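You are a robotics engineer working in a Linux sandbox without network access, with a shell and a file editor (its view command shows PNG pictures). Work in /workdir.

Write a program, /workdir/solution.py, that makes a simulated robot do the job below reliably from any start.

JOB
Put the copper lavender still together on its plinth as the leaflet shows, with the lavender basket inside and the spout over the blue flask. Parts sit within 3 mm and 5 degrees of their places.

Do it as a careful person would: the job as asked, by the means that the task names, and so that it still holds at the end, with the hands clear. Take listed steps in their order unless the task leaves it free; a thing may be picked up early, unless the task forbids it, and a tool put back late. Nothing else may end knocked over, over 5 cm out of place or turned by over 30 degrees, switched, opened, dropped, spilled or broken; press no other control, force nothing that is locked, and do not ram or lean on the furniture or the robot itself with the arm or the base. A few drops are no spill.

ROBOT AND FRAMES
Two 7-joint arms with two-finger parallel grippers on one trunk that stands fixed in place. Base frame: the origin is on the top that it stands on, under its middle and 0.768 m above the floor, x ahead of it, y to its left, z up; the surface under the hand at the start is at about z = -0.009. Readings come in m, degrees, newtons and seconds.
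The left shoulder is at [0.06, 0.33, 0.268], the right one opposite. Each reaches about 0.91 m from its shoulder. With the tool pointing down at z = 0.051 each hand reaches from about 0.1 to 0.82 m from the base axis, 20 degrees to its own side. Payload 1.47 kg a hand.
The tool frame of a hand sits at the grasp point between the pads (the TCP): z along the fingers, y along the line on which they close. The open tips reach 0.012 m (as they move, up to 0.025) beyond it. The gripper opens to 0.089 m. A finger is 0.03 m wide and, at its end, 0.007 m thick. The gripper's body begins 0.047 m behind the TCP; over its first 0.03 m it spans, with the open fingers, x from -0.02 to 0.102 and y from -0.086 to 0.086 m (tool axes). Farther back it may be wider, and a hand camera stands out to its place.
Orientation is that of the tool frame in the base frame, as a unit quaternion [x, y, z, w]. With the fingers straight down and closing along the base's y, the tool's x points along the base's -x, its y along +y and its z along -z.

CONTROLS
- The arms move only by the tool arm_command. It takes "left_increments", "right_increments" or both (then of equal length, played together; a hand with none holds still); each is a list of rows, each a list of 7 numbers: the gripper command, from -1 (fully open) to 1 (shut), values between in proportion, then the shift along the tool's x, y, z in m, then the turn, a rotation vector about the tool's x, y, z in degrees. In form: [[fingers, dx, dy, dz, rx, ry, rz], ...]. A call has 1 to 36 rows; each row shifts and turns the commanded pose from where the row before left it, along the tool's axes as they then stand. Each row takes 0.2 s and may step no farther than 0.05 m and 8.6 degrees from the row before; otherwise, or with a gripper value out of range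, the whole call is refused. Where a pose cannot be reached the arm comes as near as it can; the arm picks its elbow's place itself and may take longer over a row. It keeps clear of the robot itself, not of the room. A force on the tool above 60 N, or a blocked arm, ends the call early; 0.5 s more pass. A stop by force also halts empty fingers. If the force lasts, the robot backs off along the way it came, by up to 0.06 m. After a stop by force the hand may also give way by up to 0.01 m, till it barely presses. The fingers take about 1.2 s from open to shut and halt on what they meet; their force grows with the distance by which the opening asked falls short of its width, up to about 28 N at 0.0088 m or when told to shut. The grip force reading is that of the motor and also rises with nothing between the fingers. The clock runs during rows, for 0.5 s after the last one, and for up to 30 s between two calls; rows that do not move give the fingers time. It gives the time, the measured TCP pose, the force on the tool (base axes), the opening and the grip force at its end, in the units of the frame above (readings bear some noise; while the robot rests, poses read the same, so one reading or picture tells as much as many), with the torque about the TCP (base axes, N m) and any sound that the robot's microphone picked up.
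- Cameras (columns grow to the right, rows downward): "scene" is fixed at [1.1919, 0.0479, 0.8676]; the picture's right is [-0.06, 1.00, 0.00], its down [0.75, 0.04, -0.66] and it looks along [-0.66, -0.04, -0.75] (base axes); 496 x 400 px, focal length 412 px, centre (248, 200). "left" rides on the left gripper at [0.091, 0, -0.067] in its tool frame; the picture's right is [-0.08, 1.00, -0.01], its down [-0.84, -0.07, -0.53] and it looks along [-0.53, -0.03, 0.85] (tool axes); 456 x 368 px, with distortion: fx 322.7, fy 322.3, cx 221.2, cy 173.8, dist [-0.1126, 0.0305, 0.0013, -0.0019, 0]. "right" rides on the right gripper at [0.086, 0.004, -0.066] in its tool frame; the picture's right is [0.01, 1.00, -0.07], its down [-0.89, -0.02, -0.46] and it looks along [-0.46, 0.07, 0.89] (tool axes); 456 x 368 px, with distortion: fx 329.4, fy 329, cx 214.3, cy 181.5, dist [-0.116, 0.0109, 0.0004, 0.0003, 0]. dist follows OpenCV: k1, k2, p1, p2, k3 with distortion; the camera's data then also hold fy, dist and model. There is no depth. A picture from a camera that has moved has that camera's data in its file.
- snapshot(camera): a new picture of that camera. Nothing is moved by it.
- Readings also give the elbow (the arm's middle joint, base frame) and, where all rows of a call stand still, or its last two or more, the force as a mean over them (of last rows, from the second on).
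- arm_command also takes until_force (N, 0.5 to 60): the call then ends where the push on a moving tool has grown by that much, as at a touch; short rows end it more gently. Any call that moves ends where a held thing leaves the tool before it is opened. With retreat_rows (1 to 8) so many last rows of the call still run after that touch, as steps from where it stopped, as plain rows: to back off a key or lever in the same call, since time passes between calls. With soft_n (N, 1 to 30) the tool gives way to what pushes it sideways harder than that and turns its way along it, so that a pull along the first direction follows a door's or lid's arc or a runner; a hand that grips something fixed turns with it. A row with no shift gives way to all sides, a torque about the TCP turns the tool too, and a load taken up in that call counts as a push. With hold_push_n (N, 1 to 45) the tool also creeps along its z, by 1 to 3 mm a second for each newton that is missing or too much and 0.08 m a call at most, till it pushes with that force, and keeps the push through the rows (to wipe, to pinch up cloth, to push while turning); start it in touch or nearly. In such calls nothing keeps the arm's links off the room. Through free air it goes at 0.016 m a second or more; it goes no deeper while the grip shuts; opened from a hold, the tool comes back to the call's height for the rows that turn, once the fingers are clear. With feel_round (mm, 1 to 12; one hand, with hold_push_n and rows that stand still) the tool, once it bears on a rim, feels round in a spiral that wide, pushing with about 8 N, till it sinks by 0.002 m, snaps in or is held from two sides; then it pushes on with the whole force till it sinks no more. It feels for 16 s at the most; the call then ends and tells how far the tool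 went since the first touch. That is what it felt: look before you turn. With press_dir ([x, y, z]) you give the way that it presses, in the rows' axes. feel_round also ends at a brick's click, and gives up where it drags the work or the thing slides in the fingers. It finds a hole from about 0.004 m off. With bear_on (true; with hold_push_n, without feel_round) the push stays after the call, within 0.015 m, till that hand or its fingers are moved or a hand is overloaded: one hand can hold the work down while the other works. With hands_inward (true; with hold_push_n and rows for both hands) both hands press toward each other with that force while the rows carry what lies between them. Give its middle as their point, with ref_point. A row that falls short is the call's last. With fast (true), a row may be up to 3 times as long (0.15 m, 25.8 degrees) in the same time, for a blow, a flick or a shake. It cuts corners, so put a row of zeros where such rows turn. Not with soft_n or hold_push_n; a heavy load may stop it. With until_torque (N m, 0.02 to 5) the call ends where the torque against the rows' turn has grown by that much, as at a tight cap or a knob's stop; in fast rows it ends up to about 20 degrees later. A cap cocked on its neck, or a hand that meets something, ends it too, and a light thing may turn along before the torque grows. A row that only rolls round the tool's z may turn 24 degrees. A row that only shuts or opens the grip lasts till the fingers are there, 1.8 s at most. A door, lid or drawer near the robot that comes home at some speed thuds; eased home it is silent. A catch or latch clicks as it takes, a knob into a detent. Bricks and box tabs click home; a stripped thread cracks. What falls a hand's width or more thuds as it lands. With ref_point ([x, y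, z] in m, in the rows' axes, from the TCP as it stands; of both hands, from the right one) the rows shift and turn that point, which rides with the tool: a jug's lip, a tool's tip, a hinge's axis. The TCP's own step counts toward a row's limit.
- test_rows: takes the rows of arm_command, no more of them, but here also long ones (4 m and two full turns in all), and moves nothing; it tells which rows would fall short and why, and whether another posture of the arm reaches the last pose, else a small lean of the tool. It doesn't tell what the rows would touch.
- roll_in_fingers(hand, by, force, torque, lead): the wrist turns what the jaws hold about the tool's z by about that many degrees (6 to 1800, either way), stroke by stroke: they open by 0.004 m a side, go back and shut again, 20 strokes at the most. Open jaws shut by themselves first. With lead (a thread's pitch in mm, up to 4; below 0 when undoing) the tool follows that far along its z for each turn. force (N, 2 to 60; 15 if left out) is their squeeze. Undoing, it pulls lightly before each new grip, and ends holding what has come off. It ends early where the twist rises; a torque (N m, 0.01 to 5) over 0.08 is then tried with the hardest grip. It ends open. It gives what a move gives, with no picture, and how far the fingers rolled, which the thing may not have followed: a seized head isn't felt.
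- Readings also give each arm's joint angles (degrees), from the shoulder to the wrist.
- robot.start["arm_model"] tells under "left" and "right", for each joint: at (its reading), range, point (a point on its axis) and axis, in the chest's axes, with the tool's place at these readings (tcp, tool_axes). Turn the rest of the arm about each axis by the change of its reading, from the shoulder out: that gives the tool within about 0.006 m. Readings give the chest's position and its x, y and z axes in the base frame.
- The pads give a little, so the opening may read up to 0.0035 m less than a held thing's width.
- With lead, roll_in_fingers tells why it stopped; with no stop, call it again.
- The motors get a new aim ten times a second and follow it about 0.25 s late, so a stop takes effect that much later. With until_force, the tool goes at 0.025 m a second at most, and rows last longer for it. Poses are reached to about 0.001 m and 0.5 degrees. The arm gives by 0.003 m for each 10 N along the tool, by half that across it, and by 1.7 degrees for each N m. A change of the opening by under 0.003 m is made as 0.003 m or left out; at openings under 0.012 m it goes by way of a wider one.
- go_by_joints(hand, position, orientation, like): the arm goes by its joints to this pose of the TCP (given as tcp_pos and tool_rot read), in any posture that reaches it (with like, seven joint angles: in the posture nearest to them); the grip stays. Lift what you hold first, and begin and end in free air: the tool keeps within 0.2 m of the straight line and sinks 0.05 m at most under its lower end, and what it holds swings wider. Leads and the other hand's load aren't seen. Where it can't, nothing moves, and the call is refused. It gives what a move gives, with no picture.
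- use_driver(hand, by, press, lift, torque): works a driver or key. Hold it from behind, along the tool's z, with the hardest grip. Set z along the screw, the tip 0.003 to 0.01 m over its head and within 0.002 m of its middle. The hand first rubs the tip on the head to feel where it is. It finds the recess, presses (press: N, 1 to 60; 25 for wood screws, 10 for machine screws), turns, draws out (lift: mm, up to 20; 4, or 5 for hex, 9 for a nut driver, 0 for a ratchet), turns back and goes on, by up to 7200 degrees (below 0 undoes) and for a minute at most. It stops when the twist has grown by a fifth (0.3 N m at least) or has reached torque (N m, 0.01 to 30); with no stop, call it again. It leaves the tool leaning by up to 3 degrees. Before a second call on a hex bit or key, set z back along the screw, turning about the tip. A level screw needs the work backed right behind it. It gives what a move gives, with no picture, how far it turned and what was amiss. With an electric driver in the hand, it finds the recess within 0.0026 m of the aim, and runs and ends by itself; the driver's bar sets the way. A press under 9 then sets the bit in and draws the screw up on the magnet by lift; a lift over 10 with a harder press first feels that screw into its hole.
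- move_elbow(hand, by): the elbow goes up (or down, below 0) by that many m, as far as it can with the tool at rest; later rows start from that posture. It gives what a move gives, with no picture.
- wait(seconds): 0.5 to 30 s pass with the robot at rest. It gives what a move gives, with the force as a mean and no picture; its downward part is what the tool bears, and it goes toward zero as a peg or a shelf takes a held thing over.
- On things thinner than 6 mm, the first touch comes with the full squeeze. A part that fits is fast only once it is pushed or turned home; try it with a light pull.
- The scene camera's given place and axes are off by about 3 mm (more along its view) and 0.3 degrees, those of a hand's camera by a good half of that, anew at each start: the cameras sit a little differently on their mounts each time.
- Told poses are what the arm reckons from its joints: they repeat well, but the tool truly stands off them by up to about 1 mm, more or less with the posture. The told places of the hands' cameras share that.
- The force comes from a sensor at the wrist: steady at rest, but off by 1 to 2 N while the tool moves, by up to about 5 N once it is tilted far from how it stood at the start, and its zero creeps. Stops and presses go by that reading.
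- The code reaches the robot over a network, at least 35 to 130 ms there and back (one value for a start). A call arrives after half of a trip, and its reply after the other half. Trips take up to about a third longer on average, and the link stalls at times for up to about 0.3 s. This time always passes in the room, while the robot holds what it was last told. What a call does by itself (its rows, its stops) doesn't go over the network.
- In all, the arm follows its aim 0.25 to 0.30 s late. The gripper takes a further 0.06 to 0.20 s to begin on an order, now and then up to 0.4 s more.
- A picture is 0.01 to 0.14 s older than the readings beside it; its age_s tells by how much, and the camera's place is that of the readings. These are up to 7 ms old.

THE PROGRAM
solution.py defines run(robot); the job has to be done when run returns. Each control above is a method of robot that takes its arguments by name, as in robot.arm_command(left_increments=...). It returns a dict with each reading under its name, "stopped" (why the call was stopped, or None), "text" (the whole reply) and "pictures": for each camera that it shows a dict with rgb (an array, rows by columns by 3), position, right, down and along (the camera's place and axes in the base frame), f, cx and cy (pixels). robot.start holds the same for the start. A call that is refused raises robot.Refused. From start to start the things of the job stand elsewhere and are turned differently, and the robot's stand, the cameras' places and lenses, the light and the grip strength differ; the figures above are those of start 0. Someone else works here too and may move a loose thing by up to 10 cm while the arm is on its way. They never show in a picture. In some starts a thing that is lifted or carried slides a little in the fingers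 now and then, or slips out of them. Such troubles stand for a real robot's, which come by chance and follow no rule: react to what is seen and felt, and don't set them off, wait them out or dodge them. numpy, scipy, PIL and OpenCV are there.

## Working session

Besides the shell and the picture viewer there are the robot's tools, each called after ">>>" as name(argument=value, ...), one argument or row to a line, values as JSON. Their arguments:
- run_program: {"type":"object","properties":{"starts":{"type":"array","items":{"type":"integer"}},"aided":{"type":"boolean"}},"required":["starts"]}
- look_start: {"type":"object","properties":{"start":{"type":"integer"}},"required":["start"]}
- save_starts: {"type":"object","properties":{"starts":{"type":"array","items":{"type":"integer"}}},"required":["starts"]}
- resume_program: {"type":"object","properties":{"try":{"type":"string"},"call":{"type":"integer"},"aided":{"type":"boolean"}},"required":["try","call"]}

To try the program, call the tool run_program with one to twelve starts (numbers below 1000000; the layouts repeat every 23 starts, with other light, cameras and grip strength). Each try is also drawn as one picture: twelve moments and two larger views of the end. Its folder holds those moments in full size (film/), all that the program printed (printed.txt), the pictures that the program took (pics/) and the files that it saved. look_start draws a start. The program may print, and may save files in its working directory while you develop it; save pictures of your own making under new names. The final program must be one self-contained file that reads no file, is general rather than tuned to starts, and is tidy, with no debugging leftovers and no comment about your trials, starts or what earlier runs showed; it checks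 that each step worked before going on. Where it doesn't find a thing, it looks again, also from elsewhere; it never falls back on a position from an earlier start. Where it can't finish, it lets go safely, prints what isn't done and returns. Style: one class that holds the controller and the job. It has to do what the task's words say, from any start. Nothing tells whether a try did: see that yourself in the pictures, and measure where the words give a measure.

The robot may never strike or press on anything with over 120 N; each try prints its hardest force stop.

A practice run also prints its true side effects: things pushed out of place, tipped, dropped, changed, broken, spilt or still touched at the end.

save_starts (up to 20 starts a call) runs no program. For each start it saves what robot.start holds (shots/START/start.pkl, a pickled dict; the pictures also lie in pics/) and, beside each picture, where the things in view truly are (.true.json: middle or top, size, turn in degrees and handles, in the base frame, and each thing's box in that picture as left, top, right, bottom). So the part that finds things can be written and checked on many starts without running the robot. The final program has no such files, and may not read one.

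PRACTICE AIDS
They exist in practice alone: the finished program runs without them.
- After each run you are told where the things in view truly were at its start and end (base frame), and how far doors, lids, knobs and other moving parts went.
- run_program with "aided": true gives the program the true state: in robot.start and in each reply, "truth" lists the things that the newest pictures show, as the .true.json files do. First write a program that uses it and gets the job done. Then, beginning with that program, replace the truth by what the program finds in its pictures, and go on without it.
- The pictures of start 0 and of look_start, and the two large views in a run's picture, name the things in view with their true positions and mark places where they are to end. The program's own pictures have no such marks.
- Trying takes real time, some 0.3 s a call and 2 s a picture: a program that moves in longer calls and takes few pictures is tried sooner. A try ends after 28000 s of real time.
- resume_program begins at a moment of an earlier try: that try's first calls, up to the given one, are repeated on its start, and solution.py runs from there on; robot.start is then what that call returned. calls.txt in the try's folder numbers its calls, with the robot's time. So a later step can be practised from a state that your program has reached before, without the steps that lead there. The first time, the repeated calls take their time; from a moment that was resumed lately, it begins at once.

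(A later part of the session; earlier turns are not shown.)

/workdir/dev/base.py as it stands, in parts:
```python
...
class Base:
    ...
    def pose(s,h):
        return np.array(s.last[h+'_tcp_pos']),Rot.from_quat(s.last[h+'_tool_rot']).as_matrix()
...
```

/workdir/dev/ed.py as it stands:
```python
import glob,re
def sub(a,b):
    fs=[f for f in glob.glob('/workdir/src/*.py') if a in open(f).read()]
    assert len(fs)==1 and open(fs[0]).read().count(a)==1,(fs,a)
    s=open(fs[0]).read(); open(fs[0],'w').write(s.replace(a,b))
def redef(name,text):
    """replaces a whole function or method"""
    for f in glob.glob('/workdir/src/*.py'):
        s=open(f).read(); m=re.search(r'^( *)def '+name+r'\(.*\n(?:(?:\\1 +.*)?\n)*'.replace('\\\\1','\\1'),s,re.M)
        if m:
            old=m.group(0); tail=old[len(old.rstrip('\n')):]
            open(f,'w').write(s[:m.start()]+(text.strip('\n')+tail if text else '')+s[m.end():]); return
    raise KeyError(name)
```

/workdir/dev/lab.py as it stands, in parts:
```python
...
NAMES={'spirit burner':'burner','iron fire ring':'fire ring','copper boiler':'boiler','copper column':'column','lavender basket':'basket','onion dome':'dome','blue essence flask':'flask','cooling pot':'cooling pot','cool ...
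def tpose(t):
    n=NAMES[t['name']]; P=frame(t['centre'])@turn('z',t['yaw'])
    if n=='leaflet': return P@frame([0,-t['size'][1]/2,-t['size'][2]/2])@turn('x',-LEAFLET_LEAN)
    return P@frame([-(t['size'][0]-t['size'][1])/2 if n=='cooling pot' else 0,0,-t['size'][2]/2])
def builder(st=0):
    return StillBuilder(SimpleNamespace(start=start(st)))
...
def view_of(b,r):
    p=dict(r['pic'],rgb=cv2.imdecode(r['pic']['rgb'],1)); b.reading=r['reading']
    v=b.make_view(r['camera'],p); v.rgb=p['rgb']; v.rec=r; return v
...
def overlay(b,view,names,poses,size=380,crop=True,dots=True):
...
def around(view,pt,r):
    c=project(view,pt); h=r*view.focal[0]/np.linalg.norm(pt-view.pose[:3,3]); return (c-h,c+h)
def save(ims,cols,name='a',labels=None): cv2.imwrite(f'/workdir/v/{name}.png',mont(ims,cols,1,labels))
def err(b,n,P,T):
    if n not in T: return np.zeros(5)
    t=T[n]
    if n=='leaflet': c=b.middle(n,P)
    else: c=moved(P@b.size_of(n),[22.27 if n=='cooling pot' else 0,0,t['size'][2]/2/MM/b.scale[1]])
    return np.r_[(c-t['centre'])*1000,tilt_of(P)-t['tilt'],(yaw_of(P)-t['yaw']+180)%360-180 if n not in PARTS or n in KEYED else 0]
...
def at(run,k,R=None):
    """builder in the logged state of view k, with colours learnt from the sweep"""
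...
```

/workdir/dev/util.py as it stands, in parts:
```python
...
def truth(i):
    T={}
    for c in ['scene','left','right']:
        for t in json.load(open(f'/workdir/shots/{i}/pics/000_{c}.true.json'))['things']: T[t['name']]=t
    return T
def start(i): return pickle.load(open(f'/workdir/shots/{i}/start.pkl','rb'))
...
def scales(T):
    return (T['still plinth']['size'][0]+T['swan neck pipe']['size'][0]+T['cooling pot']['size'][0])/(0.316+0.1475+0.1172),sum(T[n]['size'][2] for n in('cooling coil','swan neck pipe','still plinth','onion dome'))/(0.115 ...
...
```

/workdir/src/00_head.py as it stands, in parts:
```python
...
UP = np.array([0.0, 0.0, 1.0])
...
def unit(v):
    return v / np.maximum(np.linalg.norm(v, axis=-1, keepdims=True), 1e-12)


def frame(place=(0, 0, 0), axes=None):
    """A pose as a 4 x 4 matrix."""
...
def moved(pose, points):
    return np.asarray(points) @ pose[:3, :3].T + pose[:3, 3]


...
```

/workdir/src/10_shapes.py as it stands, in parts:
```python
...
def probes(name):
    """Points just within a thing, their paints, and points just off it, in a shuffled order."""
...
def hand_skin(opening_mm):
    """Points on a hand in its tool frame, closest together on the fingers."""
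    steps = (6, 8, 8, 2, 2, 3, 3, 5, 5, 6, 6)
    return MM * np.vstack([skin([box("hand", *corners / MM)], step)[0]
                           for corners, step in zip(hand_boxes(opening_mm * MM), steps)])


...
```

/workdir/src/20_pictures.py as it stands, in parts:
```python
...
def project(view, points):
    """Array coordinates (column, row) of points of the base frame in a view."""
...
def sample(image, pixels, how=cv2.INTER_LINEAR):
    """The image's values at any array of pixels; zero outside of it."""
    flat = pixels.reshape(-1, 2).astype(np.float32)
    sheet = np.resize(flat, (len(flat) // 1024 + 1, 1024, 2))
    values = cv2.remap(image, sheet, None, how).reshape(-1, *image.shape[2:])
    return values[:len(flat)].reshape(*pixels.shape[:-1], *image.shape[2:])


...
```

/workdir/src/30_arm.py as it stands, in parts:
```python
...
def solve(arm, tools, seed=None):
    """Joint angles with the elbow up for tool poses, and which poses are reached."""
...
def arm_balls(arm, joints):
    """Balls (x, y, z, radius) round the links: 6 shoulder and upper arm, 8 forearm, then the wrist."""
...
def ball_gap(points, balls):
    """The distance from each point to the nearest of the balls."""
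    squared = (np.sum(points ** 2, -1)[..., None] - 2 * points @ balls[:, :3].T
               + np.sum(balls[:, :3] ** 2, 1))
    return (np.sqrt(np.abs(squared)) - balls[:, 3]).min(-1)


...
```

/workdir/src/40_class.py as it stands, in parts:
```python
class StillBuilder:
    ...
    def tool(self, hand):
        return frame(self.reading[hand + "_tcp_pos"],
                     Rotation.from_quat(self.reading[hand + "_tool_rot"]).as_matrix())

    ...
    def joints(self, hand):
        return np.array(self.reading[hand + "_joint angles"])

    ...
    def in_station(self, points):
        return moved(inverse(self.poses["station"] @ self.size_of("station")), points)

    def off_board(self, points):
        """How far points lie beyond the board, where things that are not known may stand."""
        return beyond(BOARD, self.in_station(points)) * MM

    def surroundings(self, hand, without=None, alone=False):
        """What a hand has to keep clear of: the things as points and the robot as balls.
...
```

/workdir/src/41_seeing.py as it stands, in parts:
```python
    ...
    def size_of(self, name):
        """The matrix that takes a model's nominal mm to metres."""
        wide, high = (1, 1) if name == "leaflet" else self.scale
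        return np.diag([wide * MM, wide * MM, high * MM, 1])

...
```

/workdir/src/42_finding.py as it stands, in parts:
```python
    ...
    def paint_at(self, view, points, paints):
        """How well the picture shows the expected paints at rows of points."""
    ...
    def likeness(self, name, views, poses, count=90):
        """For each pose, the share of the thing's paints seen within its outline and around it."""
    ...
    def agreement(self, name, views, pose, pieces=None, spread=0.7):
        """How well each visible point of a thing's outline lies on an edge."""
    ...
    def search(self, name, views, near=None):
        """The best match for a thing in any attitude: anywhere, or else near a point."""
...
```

>>> run_program(
  starts=[0,1,15,11,8,14],
  aided=true,
)

```text
start 0: the program ran to its end; ended at 872 s after 533 calls; force stops 0; side effects: none; picture: runs/012_start0/film.png
truly, at the start (base frame, m): spirit burner middle [0.707, -0.016, 0.021], turned -152.0 degrees; iron fire ring middle [0.197, -0.057, 0.028], turned -131.0 degrees; copper boiler middle [0.719, 0.331, 0.043], turned -45.0 degrees; copper column middle [0.381, -0.341, 0.036], turned -176.0 degrees; lavender basket middle [0.612, 0.275, 0.037], turned -4.0 degrees; onion dome middle [0.336, -0.128, 0.043], turned -48.0 degrees; blue essence flask middle [0.63, -0.135, 0.021], turned 126.0 degrees; cooling pot middle [0.264, -0.287, 0.04], turned -44.0 degrees; cooling coil middle [0.681, 0.225, 0.062], turned -110.0 degrees; swan neck pipe middle [0.606, -0.04, 0.059], turned 47.0 degrees; leaflet middle [0.431, 0.451, 0.124], turned 27.0 degrees; still plinth middle [0.472, 0.046, 0.049], turned 47.0 degrees; still parts board middle [0.508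, 0.013, 0.032], turned 47.0 degrees
truly, at the end (base frame, m): spirit burner middle [0.409, -0.022, 0.039], turned -158.0 degrees; iron fire ring middle [0.409, -0.022, 0.048], turned -32.0 degrees; copper boiler middle [0.41, -0.022, 0.105], turned -94.0 degrees; copper column middle [0.409, -0.022, 0.165], turned -168.0 degrees; onion dome middle [0.409, -0.022, 0.226], turned -23.0 degrees; blue essence flask middle [0.556, 0.135, 0.046], turned 82.0 degrees; cooling pot middle [0.517, 0.093, 0.127], turned 47.0 degrees; cooling coil middle [0.502, 0.077, 0.153], turned 45.0 degrees; swan neck pipe middle [0.456, 0.028, 0.249], turned 47.0 degrees; leaflet middle [0.431, 0.451, 0.124], turned 27.0 degrees
truly, parts that move: brown carton back bottom flap turns from 90 (shut) to 0 (open) degrees: 0 at the start, 0 to 0 on the way, 0 at the end; brown carton back wall turns from 90 (shut) to 0 (open) degrees: 178 at the start, 178 to 178 on the way, 178 at the end
Trying again: a part is no longer where it was.
Trying again: a part is no longer where it was.

start 1: the program ran to its end; ended at 777 s after 476 calls; force stops 0; side effects: none; picture: runs/012_start1/film.png
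truly, at the start (base frame, m): spirit burner middle [0.725, 0.103, 0.022], turned 90.0 degrees; iron fire ring middle [0.241, -0.082, 0.031], turned -166.0 degrees; copper boiler middle [0.658, 0.418, 0.043], turned -31.0 degrees; copper column middle [0.222, -0.318, 0.037], turned 101.0 degrees; lavender basket middle [0.764, 0.241, 0.037], turned -76.0 degrees; onion dome middle [0.385, -0.319, 0.043], turned 31.0 degrees; blue essence flask middle [0.483, -0.165, 0.029], turned 71.0 degrees; cooling pot middle [0.294, -0.218, 0.04], turned 39.0 degrees; cooling coil middle [0.549, 0.244, 0.061], turned 113.0 degrees; swan neck pipe middle [0.565, -0.023, 0.059], turned 50.0 degrees; still plinth middle [0.425, 0.055, 0.049], turned 50.0 degrees; still parts board middle [0.463, 0.024, 0.032], turned 50.0 degrees; leaflet middle [0.42, 0.482, 0.127], turned 40.0 degrees
truly, at the end (base frame, m): iron fire ring middle [0.365, -0.017, 0.048], turned 175.0 degrees; copper boiler middle [0.365, -0.017, 0.102], turned -64.0 degrees; copper column middle [0.365, -0.017, 0.159], turned -154.0 degrees; onion dome middle [0.365, -0.017, 0.217], turned 36.0 degrees; blue essence flask middle [0.505, 0.151, 0.045], turned 79.0 degrees; cooling pot middle [0.468, 0.107, 0.123], turned 50.0 degrees; cooling coil middle [0.455, 0.09, 0.148], turned 114.0 degrees; swan neck pipe middle [0.41, 0.037, 0.238], turned 50.0 degrees; leaflet middle [0.42, 0.482, 0.127], turned 40.0 degrees; pestle middle [0.229, -0.538, 0.074], turned 107.0 degrees

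start 15: the program ran to its end; ended at 927 s after 553 calls; force stops 0; side effects: none; picture: runs/012_start15/film.png
truly, at the start (base frame, m): spirit burner middle [0.698, 0.041, 0.027], turned -124.0 degrees; iron fire ring middle [0.258, -0.147, 0.036], turned -68.0 degrees; copper boiler middle [0.624, 0.331, 0.049], turned -153.0 degrees; copper column middle [0.288, -0.411, 0.042], turned -179.0 degrees; lavender basket middle [0.823, 0.189, 0.043], turned -1.0 degrees; onion dome middle [0.436, -0.33, 0.049], turned 106.0 degrees; blue essence flask middle [0.504, -0.223, 0.034], turned 122.0 degrees; cooling pot middle [0.195, -0.269, 0.046], turned -76.0 degrees; cooling coil middle [0.64, 0.178, 0.068], turned 104.0 degrees; swan neck pipe middle [0.584, -0.068, 0.065], turned 50.0 degrees; still plinth middle [0.445, 0.011, 0.055], turned 50.0 degrees; still parts board middle [0.483, -0.02, 0.038], turned 50.0 degrees; leaflet middle [0.434, 0.473, 0.13], turned 39.0 degrees
truly, at the end (base frame, m): iron fire ring middle [0.386, -0.06, 0.054], turned 23.0 degrees; copper boiler middle [0.385, -0.059, 0.11], turned 154.0 degrees; copper column middle [0.385, -0.059, 0.171], turned -128.0 degrees; onion dome middle [0.386, -0.059, 0.231], turned 93.0 degrees; blue essence flask middle [0.525, 0.105, 0.052], turned 148.0 degrees; cooling pot middle [0.488, 0.063, 0.132], turned 50.0 degrees; cooling coil middle [0.474, 0.046, 0.158], turned 48.0 degrees; swan neck pipe middle [0.43, -0.007, 0.253], turned 50.0 degrees; leaflet middle [0.434, 0.473, 0.13], turned 39.0 degrees
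truly, parts that move: brown carton back wall turns from 90 (shut) to 0 (open) degrees: 178 at the start, 178 to 178 on the way, 178 at the end; brown carton front bottom flap turns from 90 (shut) to 0 (open) degrees: 0 at the start, 0 to 0 on the way, 0 at the end; brown carton back bottom flap turns from 90 (shut) to 0 (open) degrees: 0 at the start, 0 to 0 on the way, 0 at the end; brown carton right wall turns from 90 (shut) to 0 (open) degrees: 2 at the start, 2 to 2 on the way, 2 at the end
Trying again: the left hand did not get to its pose.

start 11: the program ran to its end; ended at 94 s after 38 calls; force stops 0; side effects: none; picture: runs/012_start11/film.png
truly, at the start (base frame, m): spirit burner middle [0.614, 0.005, 0.026], turned 159.0 degrees; iron fire ring middle [0.404, -0.393, 0.035], turned -78.0 degrees; copper boiler middle [0.409, 0.159, 0.047], turned 19.0 degrees; copper column middle [0.494, -0.517, 0.04], turned 158.0 degrees; lavender basket middle [0.633, 0.233, 0.041], turned 18.0 degrees; onion dome middle [0.549, -0.417, 0.047], turned -93.0 degrees; blue essence flask middle [0.692, -0.259, 0.015], turned -97.0 degrees; cooling pot middle [0.386, -0.484, 0.044], turned 1.0 degrees; cooling coil middle [0.58, 0.125, 0.065], turned -10.0 degrees; swan neck pipe middle [0.598, -0.123, 0.063], turned 86.0 degrees; leaflet middle [0.235, 0.168, 0.13], turned 86.0 degrees; still plinth middle [0.448, -0.141, 0.053], turned 86.0 degrees; still parts board middle [0.494, -0.144, 0.036], turned 86.0 degrees
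truly, at the end (base frame, m): spirit burner middle [0.614, 0.005, 0.026], turned 159.0 degrees; iron fire ring middle [0.404, -0.393, 0.035], turned -78.0 degrees; copper boiler middle [0.409, 0.159, 0.047], turned 19.0 degrees; copper column middle [0.494, -0.517, 0.04], turned 158.0 degrees; lavender basket middle [0.633, 0.233, 0.041], turned 18.0 degrees; onion dome middle [0.549, -0.417, 0.047], turned -93.0 degrees; blue essence flask middle [0.692, -0.259, 0.015], turned -97.0 degrees; cooling pot middle [0.386, -0.484, 0.044], turned 1.0 degrees; cooling coil middle [0.58, 0.125, 0.065], turned -10.0 degrees; swan neck pipe middle [0.598, -0.123, 0.063], turned 86.0 degrees; gherkin jar lid middle [0.21, -0.668, 0.155], turned to -0.0 degrees (shut 0.0, open 115.0); gherkin jar clasp middle [0.165, -0.637, 0.15], turned to 0.0 degrees (shut 0.0, open 85.0); gherkin jar middle [0.21, -0.668, 0.073], turned -125.0 degrees
truly, parts that move: gherkin jar lid turns from 0 (shut) to 115 (open) degrees: -0 at the start, -0 to -0 on the way, -0 at the end; gherkin jar clasp turns from 0 (shut) to 85 (open) degrees: 0 at the start, 0 to 0 on the way, 0 at the end
Giving up: no place was found to look from. Not done: burner, fire ring, boiler, column, basket, dome, flask, cooling pot, coil, pipe.

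start 8: the program ran to its end; ended at 1817 s after 977 calls; force stops 0; side effects: none; picture: runs/012_start8/film.png
truly, at the start (base frame, m): spirit burner middle [0.641, 0.157, 0.029], turned 0.0 degrees; iron fire ring middle [0.255, -0.089, 0.038], turned 112.0 degrees; copper boiler middle [0.803, 0.301, 0.051], turned 7.0 degrees; copper column middle [0.233, -0.251, 0.044], turned 146.0 degrees; lavender basket middle [0.706, 0.4, 0.045], turned -100.0 degrees; onion dome middle [0.36, -0.199, 0.051], turned 71.0 degrees; blue essence flask middle [0.586, -0.042, 0.036], turned -64.0 degrees; cooling pot middle [0.136, -0.22, 0.048], turned 168.0 degrees; cooling coil middle [0.545, 0.331, 0.07], turned 136.0 degrees; swan neck pipe middle [0.569, -0.002, 0.067], turned 49.0 degrees; leaflet middle [0.382, 0.477, 0.132], turned 60.0 degrees; still plinth middle [0.436, 0.077, 0.057], turned 49.0 degrees
truly, at the end (base frame, m): iron fire ring middle [0.377, 0.009, 0.056], turned 171.0 degrees; copper boiler middle [0.376, 0.008, 0.112], turned -39.0 degrees; copper column middle [0.376, 0.008, 0.173], turned 117.0 degrees; onion dome middle [0.377, 0.008, 0.233], turned 96.0 degrees; blue essence flask middle [0.514, 0.167, 0.054], turned 20.0 degrees; cooling pot middle [0.478, 0.125, 0.134], turned 49.0 degrees; cooling coil middle [0.463, 0.108, 0.16], turned 51.0 degrees; swan neck pipe middle [0.42, 0.058, 0.255], turned 49.0 degrees; leaflet middle [0.382, 0.477, 0.132], turned 60.0 degrees
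Trying again: the coil was not found.
Trying again: no way was found to take hold of the coil.
Trying again: the coil does not look to be where it was.
Trying again: the right hand did not get to its pose.
Trying again: the right hand did not get to its pose.
Trying again: the right hand did not get to its pose.
Trying again: the right hand did not get to its pose.
Trying again: the coil does not look to be where it was.
Giving up: too many tries were needed for the coil. Not done: coil.

start 14: the program ran to its end; ended at 692 s after 429 calls; force stops 0; side effects: none; picture: runs/012_start14/film.png
truly, at the start (base frame, m): spirit burner middle [0.713, 0.187, 0.017], turned -9.0 degrees; iron fire ring middle [0.483, -0.404, 0.032], turned -84.0 degrees; copper boiler middle [0.514, 0.188, 0.044], turned -141.0 degrees; copper column middle [0.667, -0.563, 0.038], turned -165.0 degrees; lavender basket middle [0.685, 0.103, 0.038], turned -44.0 degrees; onion dome middle [0.585, -0.407, 0.044], turned 104.0 degrees; blue essence flask middle [0.69, -0.034, 0.03], turned 124.0 degrees; cooling pot middle [0.497, -0.561, 0.041], turned 179.0 degrees; cooling coil middle [0.397, 0.165, 0.063], turned 27.0 degrees; swan neck pipe middle [0.651, -0.124, 0.06], turned 93.0 degrees; tomato jar clasp middle [0.23, -0.244, 0.117], turned to 0.0 degrees (shut 0.0, open 85.0); tomato jar lid middle [0.253, -0.293, 0.121], turned to -0.0 degrees (shut 0.0, open 115.0); still plinth middle [0.503, -0.159, 0.05], turned 93.0 degrees; leaflet middle [0.216, 0.067, 0.127], turned 96.0 degrees; still parts board middle [0.55, -0.157, 0.033], turned 93.0 degrees; tomato jar middle [0.253, -0.294, 0.054], turned -155.0 degrees
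truly, at the end (base frame, m): iron fire ring middle [0.508, -0.248, 0.049], turned -76.0 degrees; copper boiler middle [0.507, -0.248, 0.104], turned -165.0 degrees; copper column middle [0.507, -0.248, 0.162], turned 161.0 degrees; onion dome middle [0.507, -0.247, 0.221], turned 123.0 degrees; blue essence flask middle [0.498, -0.042, 0.047], turned 157.0 degrees; cooling pot middle [0.5, -0.096, 0.125], turned 93.0 degrees; cooling coil middle [0.502, -0.117, 0.15], turned 91.0 degrees; swan neck pipe middle [0.651, -0.124, 0.06], turned 93.0 degrees; rice packet middle [0.23, -0.554, 0.094], turned 34.0 degrees; tomato jar lid middle [0.253, -0.293, 0.121], turned to -0.0 degrees (shut 0.0, open 115.0); pepper mill middle [0.472, -0.7, 0.091], turned -77.0 degrees; tomato jar clasp middle [0.23, -0.244, 0.117], turned to 0.0 degrees (shut 0.0, open 85.0); tomato jar middle [0.253, -0.294, 0.054], turned -155.0 degrees
truly, parts that move: tomato jar clasp turns from 0 (shut) to 85 (open) degrees: 0 at the start, 0 to 0 on the way, 0 at the end; tomato jar lid turns from 0 (shut) to 115 (open) degrees: -0 at the start, -0 to -0 on the way, -0 at the end
Trying again: the cooling pot does not look to be where it was.
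Trying again: no place was found to look from.
Trying again: no place was found to look from.
Trying again: no place was found to look from.
Trying again: no place was found to look from.
Trying again: no place was found to look from.
Trying again: no place was found to look from.
Trying again: no place was found to look from.
Trying again: no place was found to look from.
Trying again: no place was found to look from.
Trying again: no place was found to look from.
Trying again: no place was found to look from.
Giving up: too many tries were needed for the coil. Not done: coil, pipe.
```

```bash
cd /workdir && cat > dev/dig.py <<'E'
"""digest of logs: only the unusual lines. usage: dig.py RUNPREFIX [maxlines]"""
import sys,glob,re
for d in sorted(glob.glob(f'/workdir/runs/{sys.argv[1]}*/log.txt'.replace('/*/','/')),key=lambda s:int(re.search(r'start(\d+)',s)[1])):
    print('==',d.split('/')[-2]); seen=set(); out=[]
    for l in open(d):
        l=l.rstrip().replace("'', 'work:', ","").replace("'',",""); l=re.sub(r' +',' ',re.sub(r' cpu[\d.]+','',l)).replace('[ ','[').replace(' ]',']')
        e=re.search(r'err \[([^\]]*)\]',l); y=re.search(r'dyaw (\S+)',l); m=re.search(r'misfit (\S+)',l); c=re.search(r'cost (\S+)',l); q=re.search(r' q (0\.\d+)/(\d+)',l); t=re.search(r'tilt ([\d.]+)/(\d+)',l)
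        odd=not re.search(r'\] (inspect|choose_grasp|see_held|lower|survey):',l) or 'LOST' in l or re.search(r"missing \['",l)
        odd=odd or (e and max(abs(float(x)) for x in e[1].split())>2.6) or (y and abs(float(y[1]))>2.6) or (m and float(m[1])>.75) or (c and float(c[1])>8) or (q and float(q[1])<.42) or (t and abs(float(t[1])-float(t[2]))>2.6)
        w=re.search(r'lower:\w+ (\S+)',l); odd=odd or (w and float(w[1])>8)
        if odd and l not in seen: out.append(l[:175]); seen.add(l)
    n=int(sys.argv[2]) if len(sys.argv)>2 else 14
    print('\n'.join(out if len(out)<=n else out[:n-1]+[f'... {len(out)-n} more']+out[-1:]))
E
python3 dev/dig.py 012 22
```

```text
== 012_start0
[91s v12] lift_elbow:left still 0.09 [1.6 -31. -24.7 110.5 -12.7 98. 13.3]
[124s v19] notice_moves: scene lost ['cooling pot'] shaken False
 MISHAP ['pick:burner'] a part is no longer where it was
[147s v23] seek:cooling pot err [0.9 -0.7 0.4] tilt 3.2/0 dyaw 2.4 at [246 -274 4] tilt 3.2 q 0.65/19
[158s v25] notice_moves: scene lost ['cooling pot'] shaken False
[181s v29] seek:cooling pot err [1.3 -0.8 0.1] tilt 0.2/0 dyaw 0.2 at [249 -272 3] tilt 0.2 q 0.70/20
[251s v39] lift_elbow:right still 0.09 [3.1 -31.5 -25.4 110.4 -13.2 98.2 13.9]
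[864s v123] check_still: ['burner', 'fire ring', 'boiler', 'column', 'basket', 'dome', 'flask', 'cooling pot', 'coil', 'pipe'] [33. 61. 65. 43.] q 0.65/4
[872s v123] work: placed 10
== 012_start1
[360s v47] inspect:column err [0.8 -0.5 -3.2] tilt 1.4/0 off [1.1 -0.8 -3.3] tilt 1.4 yaw -30.9 misfit 0.80 q 0.44/1
[623s v84] inspect:coil err [0.9 0.6 0.4] tilt 0.0/0 dyaw -62.8 at [549 244 5] tilt 0.0 q 0.55/2
[640s v87] see_held:coil err [0.8 -0.5 1.5] tilt 0.8/0 dyaw -63.2 grip [0.5 -0.1 118.8] [-105. -0.6 -0.3] w 21.8 q [47. 48. 39. 27. 22. 23. 48. 15. 7.]
[645s v88] see_held:coil err [0.8 -0.1 1.3] tilt 0.2/1 dyaw -63.6 grip [0.6 -0.3 118.8] [-105. -0.8 -0.4] w 21.8 q [43. 37. 29. 18. 26. 32. 13. 12.]
[673s v91] inspect:coil err [1.1 0.5 -0.5] tilt 1.1/0 dyaw -64.8 off [3.2 0.1 -0.3] tilt 1.1 yaw -0.0 misfit 0.70 q 0.45/21
[722s v98] lift_elbow:left still 0.08 [-34.2 -56.2 6.5 131.1 36.1 102.5 98.]
[768s v106] check_still: ['burner', 'fire ring', 'boiler', 'column', 'basket', 'dome', 'flask', 'cooling pot', 'coil', 'pipe'] [73. 35. 56. 62. 40.] q 0.73/5
[777s v106] work: placed 10
== 012_start8
[344s v45] lower:left 8.4
[394s v52] see_held:basket err [1.4 -0.5 4.] tilt 2.0/0 grip [0.4 0.7 75.9] [-165. -1.9 0.1] w 13.2 q [57. 68.]
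[402s v53] see_held:basket err [2.2 -0.3 3.1] tilt 0.7/2 grip [1.1 0.5 76.4] [-165. -1.1 -0.1] w 13.2 q [71.]
[411s v53] lower:left 8.5
[473s v61] lower:left 8.6
[481s v62] lift_elbow:right still 0.16 [-32.7 -68.8 7.5 136.2 39.1 108. 103.8]
[497s v64] lower:left 8.7
[509s v65] lower:left 9.0
[521s v66] lower:left 8.9
[533s v67] lower:left 8.5
[541s v68] lift_elbow:right still 0.09 [-17.9 -68. 4.5 137.7 33.8 100. 113.3]
[557s v70] lower:left 8.5
[569s v72] inspect:dome err [-0.3 0.4 0.] tilt 0.1/0 off [-1.1 -2. 0.9] tilt 0.2 yaw -160.3 misfit 0.77 q 0.57/1
[593s v74] lift_elbow:left still 0.10 [-171.8 32.1 151.4 109.9 -15. 98.7 15.7]
[778s v97] lower:left 8.5
[793s v98] lift_elbow:left still 0.09 [-175.6 31.7 153.7 110.4 -13.7 98.4 14.6]
[850s v107] lift_elbow:left still 0.10 [-163.8 47.7 166.7 118.9 14.4 90. 127.7]
[857s v108] lift_elbow:left still 0.12 [-168. 33.9 149.7 110.1 -16.8 99.5 18.5]
[884s v112] inspect:pipe err [-0.5 -0.8 -0.9] tilt 0.5/0 dyaw 0.3 off [-1.8 -1.6 -0.6] tilt 0.5 yaw 0.6 misfit 0.79 q 0.41/22
[918s v118] inspect:coil LOST q 0.58/24
[918s v118] check_still: ['burner', 'fire ring', 'boiler', 'column', 'basket', 'dome', 'flask', 'cooling pot', 'pipe'] [47. 56. 36.] q 0.56/3
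... 69 more
[1817s v231] work: placed 9
== 012_start11
[82s v9] swing_over:left [456.7 -25.7 370.2]
 MISHAP ['survey:'] no place was found to look from
[94s v10] work: placed 0
== 012_start14
[120s v17] inspect:burner err [-0.2 -0.5 2.8] tilt 17.5/18 at [707 186 3] tilt 17.5 q 0.52/1
[120s v17] choose_grasp:burner goals 24 cost 13.5 right lean 50 w 46.2 grip [-21.3 0. 29.8]
[120s v17] choose_grasp:burner goals 60 cost 11.4 right lean 50 w 46.2 grip [-21.3 0. 29.8]
[380s v55] inspect:basket err [0.3 -1.2 1.2] tilt 2.1/0 off [-1.7 -0.9 -0.2] tilt 2.1 yaw -119.5 misfit 0.42 q 0.41/19
 MISHAP ['pick:cooling pot'] the cooling pot does not look to be where it was
[621s v92] lift_elbow:left still 0.09 [-8.6 -35.1 22.4 119.3 35.9 74.3 128.2]
[655s v97] inspect:coil LOST q 0.51/22
 MISHAP ['seek:coil'] no place was found to look from
 MISHAP ['work:'] too many tries were needed for the coil
[692s v97] lift_elbow:right still 0.09 [1.4 -31.3 -24.6 110.7 -12.4 98.3 13.6]
[692s v97] work: placed 8
== 012_start15
[21s v2] lift_elbow:right still 0.09 [-22.3 -53.1 13.4 145.3 12.9 91.6 25.]
[46s v8] lift_elbow:right still 0.09 [2.4 -30.9 -25.1 110.2 -12.8 98.1 13.6]
[351s v49] swing_over:right [320.2 -520.1 419.4]
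[375s v53] see_held:basket err [0.1 -0.7 4.2] tilt 0.3/1 grip [-28. 0.1 75.8] [-15. -20.9 -0.4] w 13.6 q [56.]
[386s v53] lower:left 9.2
[389s v54] see_held:basket err [0.7 -0.7 2.9] tilt 0.8/0 grip [-29.3 -0.3 76.1] [-15. -21.8 -0.6] w 13.6 q [56.]
[585s v80] see_held:cooling pot err [0.4 -1.8 0.3] tilt 2.8/0 dyaw -0.2 grip [25.5 -0. 50.2] [120.1 27.3 -1.1] w 75.5 q [61. 40. 20. 13. 19. 37. 33. 4. 8.]
[585s v80] route:left NONE [191.4 -247.4 97.2] [472.5 45.5 173.5]
[585s v80] route:left NONE [191.4 -247.4 97.2] [160.3 -110.9 490.]
[585s v80] swing_over:left [191.4 -247.4 97.2]
 MISHAP ['put:cooling pot'] the left hand did not get to its pose
[682s v87] route:left NONE [189.6 -248.9 97.7] [472.8 45.6 173.3]
[696s v87] swing_over:left [473.2 46.3 490.4]
[700s v88] see_held:cooling pot err [1. 2.7 0.6] tilt 0.0/2 dyaw 1.1 grip [26.2 0.3 49.4] [120.1 28. -0.5] w 75.5 q [43. 43. 20. 43. 21. 29. 5. 9.]
[708s v88] lower:left 8.7
[921s v119] check_still: ['burner', 'fire ring', 'boiler', 'column', 'basket', 'dome', 'flask', 'cooling pot', 'coil', 'pipe'] [59. 33. 55. 57. 42.] q 0.59/5
[927s v119] work: placed 10
```

```bash
cd /workdir; grep -n -E "coil|survey" runs/012_start14/log.txt | cut -c1-170 | head -8; grep -n -E "survey|dome" runs/012_start8/log.txt | cut -c1-170 | head -9; cd dev; cat > t.py <<'E'
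from lab import *
ims=[]
for run,ks,kp in(('012_start1',(81,82,83),84),('012_start14',(94,95,96),94),('012_start8',(115,116,117),115)):
    b,R=at(run,kp)
    for k in ks:
        v=view_of(b,R[k]); P=tpose(R[k]['truth']['coil']); b.poses['coil']=P
        ims.append(overlay(b,v,['coil'],b.poses,300,crop=around(v,P[:3,3]+UP*.07,.055)))
        print(run,k,round(unit(v.pose[:3,3]-P[:3,3]-UP*.06)[2],2),round(b.agreement('coil',[v],P).mean(),2),b.likeness('coil',[v],[P]).ravel())
b,R=at('012_start0',18); v=view_of(b,R[18]); P=b.poses['cooling pot']; ims.append(overlay(b,v,['cooling pot'],b.poses,300,crop=around(v,P[:3,3],.15))); print(err(b,'cooling pot',P,R[18]['truth']))
b,R=at('012_start0',24,R); v=view_of(b,R[24]); P=b.poses['cooling pot']; ims.append(overlay(b,v,['cooling pot'],b.poses,300,crop=around(v,P[:3,3],.15)))
b,R=at('012_start11',9); v=view_of(b,R[9]); print({n:p[:3,3].round(2).tolist() for n,p in b.poses.items()},[r['tag'] for r in R]); ims.append(overlay(b,v,list(b.poses),b.poses,300,crop=False))
save(ims,4)
E
python3 t.py
```

```text
1:[106s v15 cpu78.8] survey: err [ 0.3 -0.3  1.7] tilt 0.0/0 dyaw -0.3 scale [97.5 98.1] missing []
54:[591s v88 cpu2.0] inspect:coil err [0.5 0.2 1.4] tilt 0.0/0 dyaw 0.8 at [397 165   7] tilt 0.0 q 0.55/2
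55:[591s v88 cpu0.8] choose_grasp:coil goals 1 cost 0.0 right lean 0 w 21.1 grip [  0.   -0.  121.9]
56:[609s v91 cpu0.6] see_held:coil err [ 0.3 -0.3  0.4] tilt 0.6/0 dyaw 0.6 grip [  0.6  -0.  122.6] [-165.     0.3    0.1] w 21.1 q [40. 43. 43. 27. 18. 15. 23. 10.  6.]
57:[616s v92 cpu0.5] see_held:coil err [-0.  -0.1  0.3] tilt 0.4/1 dyaw 0.8 grip [  0.6  -0.  122.6] [-165.     0.3    0.1] w 21.1 q [35. 31. 22. 15. 22. 37. 12. 16.]
59:[628s v94 cpu0.9] see_held:coil err [0.1 0.  1.1] tilt 1.0/1 dyaw 0.8 grip [  0.2   0.1 121.7] [-165.    -0.2    0.1] w 21.1 q [39. 32. 20. 22. 19. 39. 12. 14.]
61:[655s v97 cpu5.3] inspect:coil  LOST q 0.51/22
62:   MISHAP ['', 'work:', 'seek:coil'] no place was found to look from
1:[114s v15 cpu75.2] survey: err [-0.4  0.5  0.5] tilt 0.0/0 dyaw -0.3 scale [ 99.3 101.1] missing []
32:[438s v57 cpu1.1] inspect:dome err [-0.1 -1.   0.3] tilt 0.0/0 at [ 359 -199   12] tilt 0.0 q 0.69/1
33:[438s v57 cpu0.8] choose_grasp:dome goals 24 cost 0.1 left lean 0 w 21.4 grip [ 0.   0.  87.7]
34:[459s v60 cpu0.2] see_held:dome err [-0.  -1.   2.3] tilt 0.3/0 grip [ 0.7  0.9 85. ] [120.    0.3   0.2] w 21.3 q [66. 74.]
35:[464s v61 cpu0.2] see_held:dome err [ 0.4 -1.   2.1] tilt 0.1/0 grip [ 1.2  0.7 84.9] [120.    0.5   0.1] w 21.3 q [58.]
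37:[476s v62 cpu0.2] see_held:dome err [ 0.1 -1.   2.3] tilt 0.8/1 grip [ 1.   1.  84.4] [120.    0.1   0.1] w 21.3 q [58.]
39:[487s v64 cpu0.8] see_held:dome err [-0.  -0.9  1.9] tilt 0.7/1 grip [ 0.9  1.  84.9] [120.    0.3   0.1] w 21.3 q [51. 52. 25. 18. 30. 51. 11.  9.]
41:[500s v65 cpu0.1] see_held:dome err [ 0.7 -0.2  2.3] tilt 0.7/1 grip [ 0.7  0.5 84.4] [120.    0.1   0. ] w 20.7 q [57.]
43:[512s v66 cpu0.2] see_held:dome err [ 0.8 -0.4  2.4] tilt 0.2/0 grip [ 0.7  0.9 84.7] [120.    0.    0.1] w 20.7 q [59.]
012_start1 81 0.6 0.47 [0.46 0.31]
012_start1 82 0.98 0.52 [0.29 0.1 ]
012_start1 83 0.94 0.39 [0.45 0.15]
012_start14 94 0.81 0.33 [0.45 0.35]
012_start14 95 1.0 0.37 [0.48 0.42]
012_start14 96 0.98 0.27 [0.37 0.34]
012_start8 115 0.43 0.21 [0.43 0.33]
012_start8 116 0.98 0.36 [0.53 0.39]
012_start8 117 0.93 0.29 [0.44 0.33]
[ 1.43 -0.44  1.31  0.43 -0.33]
{'station': [0.45, -0.14, 0.01], 'leaflet': [0.34, 0.16, 0.01]} ['survey:', 'survey:', 'survey:', 'sweep:', 'sweep:', 'sweep:', 'sweep:', 'sweep:', 'sweep:', 'sweep:', 'survey:']
```

View /workdir/v/a.png

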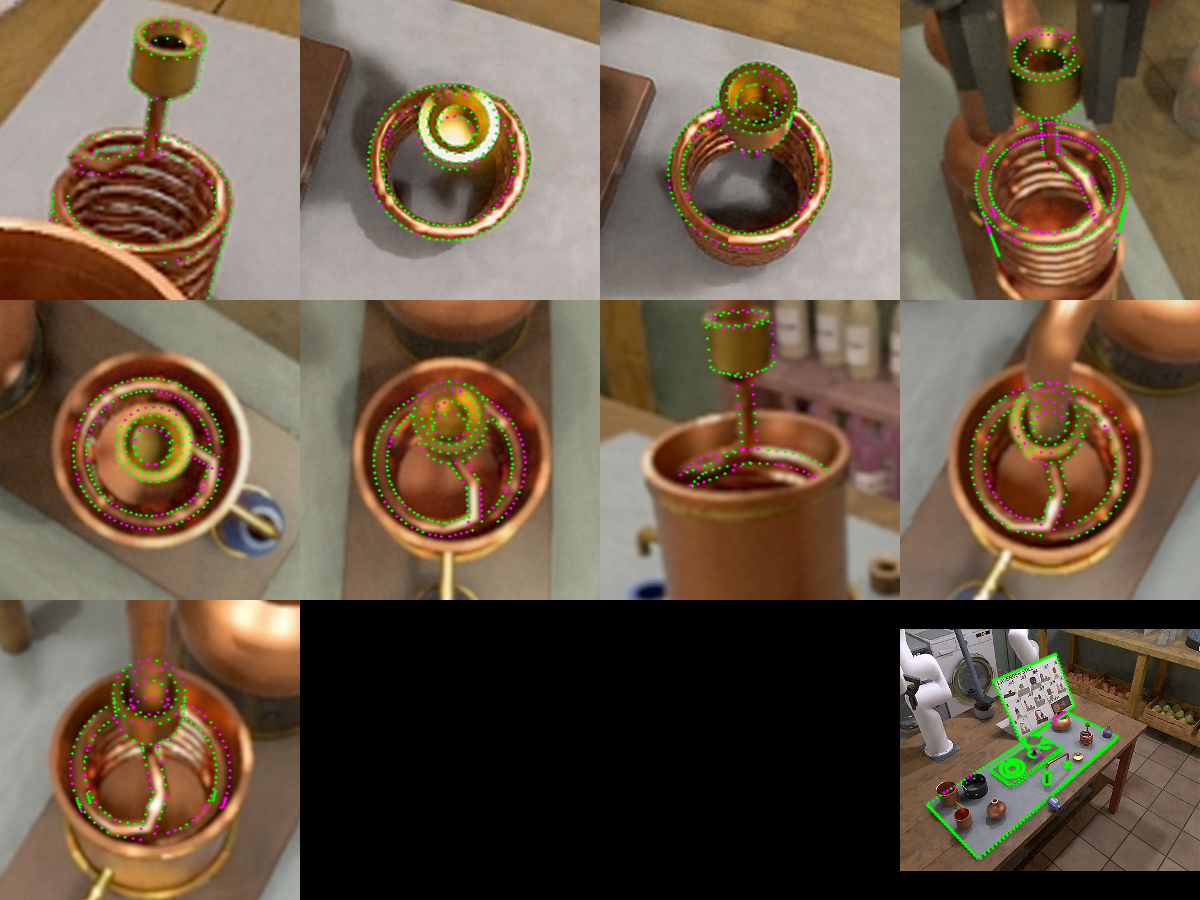

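```bash
cd /workdir/dev; cat > t.py <<'E'
from lab import *
ims=[]
b,R=at('012_start0',19); v=view_of(b,R[19]); P=b.poses['cooling pot']; ims.append(overlay(b,v,['cooling pot'],b.poses,300,crop=around(v,P[:3,3],.12)))
inner,paints,_=probes('cooling pot'); pts=moved(P@b.size_of('cooling pot'),inner); print(v.camera,b.paint_at(v,pts[None],paints),b.agreement('cooling pot',[v],P,spread=2).mean(),np.median(sample(v.colours,project(v,pts)),0)-b.casts['scene'])
b,R=at('012_start15',80); h='left'; ar=b.surroundings(h); t=b.tool(h); q=b.joints(h); print(q,t[:3].round(2),b.joints('right'))
for dz in(0,.04,.08,.12,.2):
  for dx in (0,.08):
    T=frame((dx,0,dz))@t; j,ok=solve(b.arms[h],[T],q); p=moved(T,hand_skin(75)); L=arm_balls(b.arms[h],j)[0]
    print(dz,dx,ok,round(ball_gap(p,ar.balls).min(),3),(ball_gap(L[:,:3],ar.balls)-L[:,3])[8:].min().round(3))
print(start(0)['arm_model']['left']['range'])
seen={}
for s in range(40):
    T=truth(s); b=builder(0); b.scale=np.array(scales(T)); b.poses={'station':tpose(T['still plinth'])}
    for n,t in T.items():
        if n not in NAMES and 'board' not in n and 'size' in t and t['centre'][2]>0:
            l=b.in_station(np.array(t['centre'])); seen.setdefault(n,[]).append((s,int(1000*(b.off_board(np.array(t['centre']))-max(t['size'][:2])/2)),int(1000*(t['centre'][2]+t['size'][2]/2))))
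for n,v in seen.items():
    if min(x[1] for x in v)<250 and 'lid' not in n and 'clasp' not in n: print(n,sorted(v,key=lambda x:x[1])[:2])
save(ims,4)
E
python3 t.py
```

```text
scene [0.14] 0.2066895968171951 [0.14 0.07 0.12]
[52.2 49.5 25.2 71.7  5.8 79.1 54.4] [[ 0.83 -0.27 -0.48  0.19]
 [-0.24 -0.96  0.13 -0.25]
 [-0.5   0.   -0.87  0.1 ]] [-28.9 -27.   -4.8 110.6  -2.4  96.4   1.6]
0 0 [ True] 0.033 0.038
0 0.08 [ True] 0.1 0.114
0.04 0 [ True] 0.013 0.039
0.04 0.08 [ True] 0.086 0.094
0.08 0 [ True] 0.003 0.048
0.08 0.08 [ True] 0.08 0.079
0.12 0 [ True] -0.001 0.06
0.12 0.08 [False] 0.069 0.067
0.2 0 [ True] -0.017 0.06
0.2 0.08 [False] 0.06 0.004
[[-175.0, 175.0], [-116.0, 118.0], [-175.0, 175.0], [-3.0, 181.0], [-175.0, 175.0], [-95.0, 178.0], [-175.0, 175.0]]Traceback (most recent call last):
  File "/workdir/dev/t.py", line 13, in <module>
    T=truth(s); b=builder(0); b.scale=np.array(scales(T)); b.poses={'station':tpose(T['still plinth'])}
                                               ~~~~~~^^^
  File "/workdir/dev/util.py", line 21, in scales
    return (T['still plinth']['size'][0]+T['swan neck pipe']['size'][0]+T['cooling pot']['size'][0])/(0.316+0.1475+0.1172),sum(T[n]['size'][2] for n in('cooling coil','swan neck pipe','still plinth','onion dome'))/(0.1155+0.1018+0.0896+0.077)
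            ~^^^^^^^^^^^^^^^^
KeyError: 'still plinth'
```

View /workdir/v/a.png

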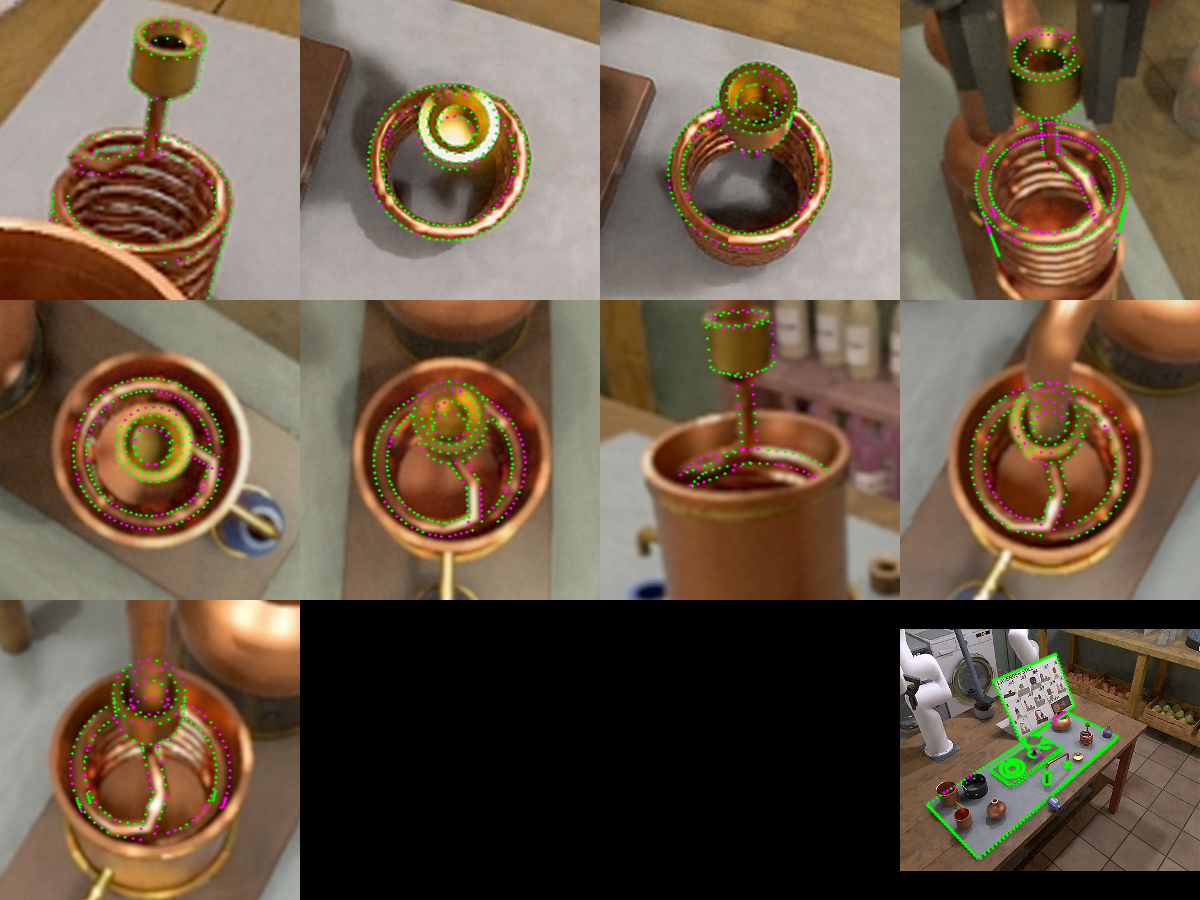

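```bash
cd /workdir/dev; cat > t.py <<'E'
from lab import *
seen={}
for s in range(40):
    T=truth(s); b=builder(0)
    try: b.scale=np.array(scales(T))
    except KeyError: continue
    b.poses={'station':tpose(T['still plinth'])}
    for n,t in T.items():
        if n not in NAMES and 'board' not in n and 'size' in t and t['centre'][2]>0:
            l=b.in_station(np.array(t['centre'])); seen.setdefault(n,[]).append((s,int(1000*(b.off_board(np.array(t['centre']))-max(t['size'][:2])/2)),int(1000*(t['centre'][2]+t['size'][2]/2)),int(l[0]),int(l[1])))
for n,v in seen.items():
    if min(x[1] for x in v)<250 and 'lid' not in n and 'clasp' not in n: print(n,sorted(v,key=lambda x:x[1])[:2])
E
python3 t.py
```

```text
olive jar [(2, 61, 112, 542, 22)]
tomato jar [(20, 66, 113, -150, 230), (14, 98, 113, -124, 262)]
milk pitcher [(17, 74, 131, -206, 257)]
```

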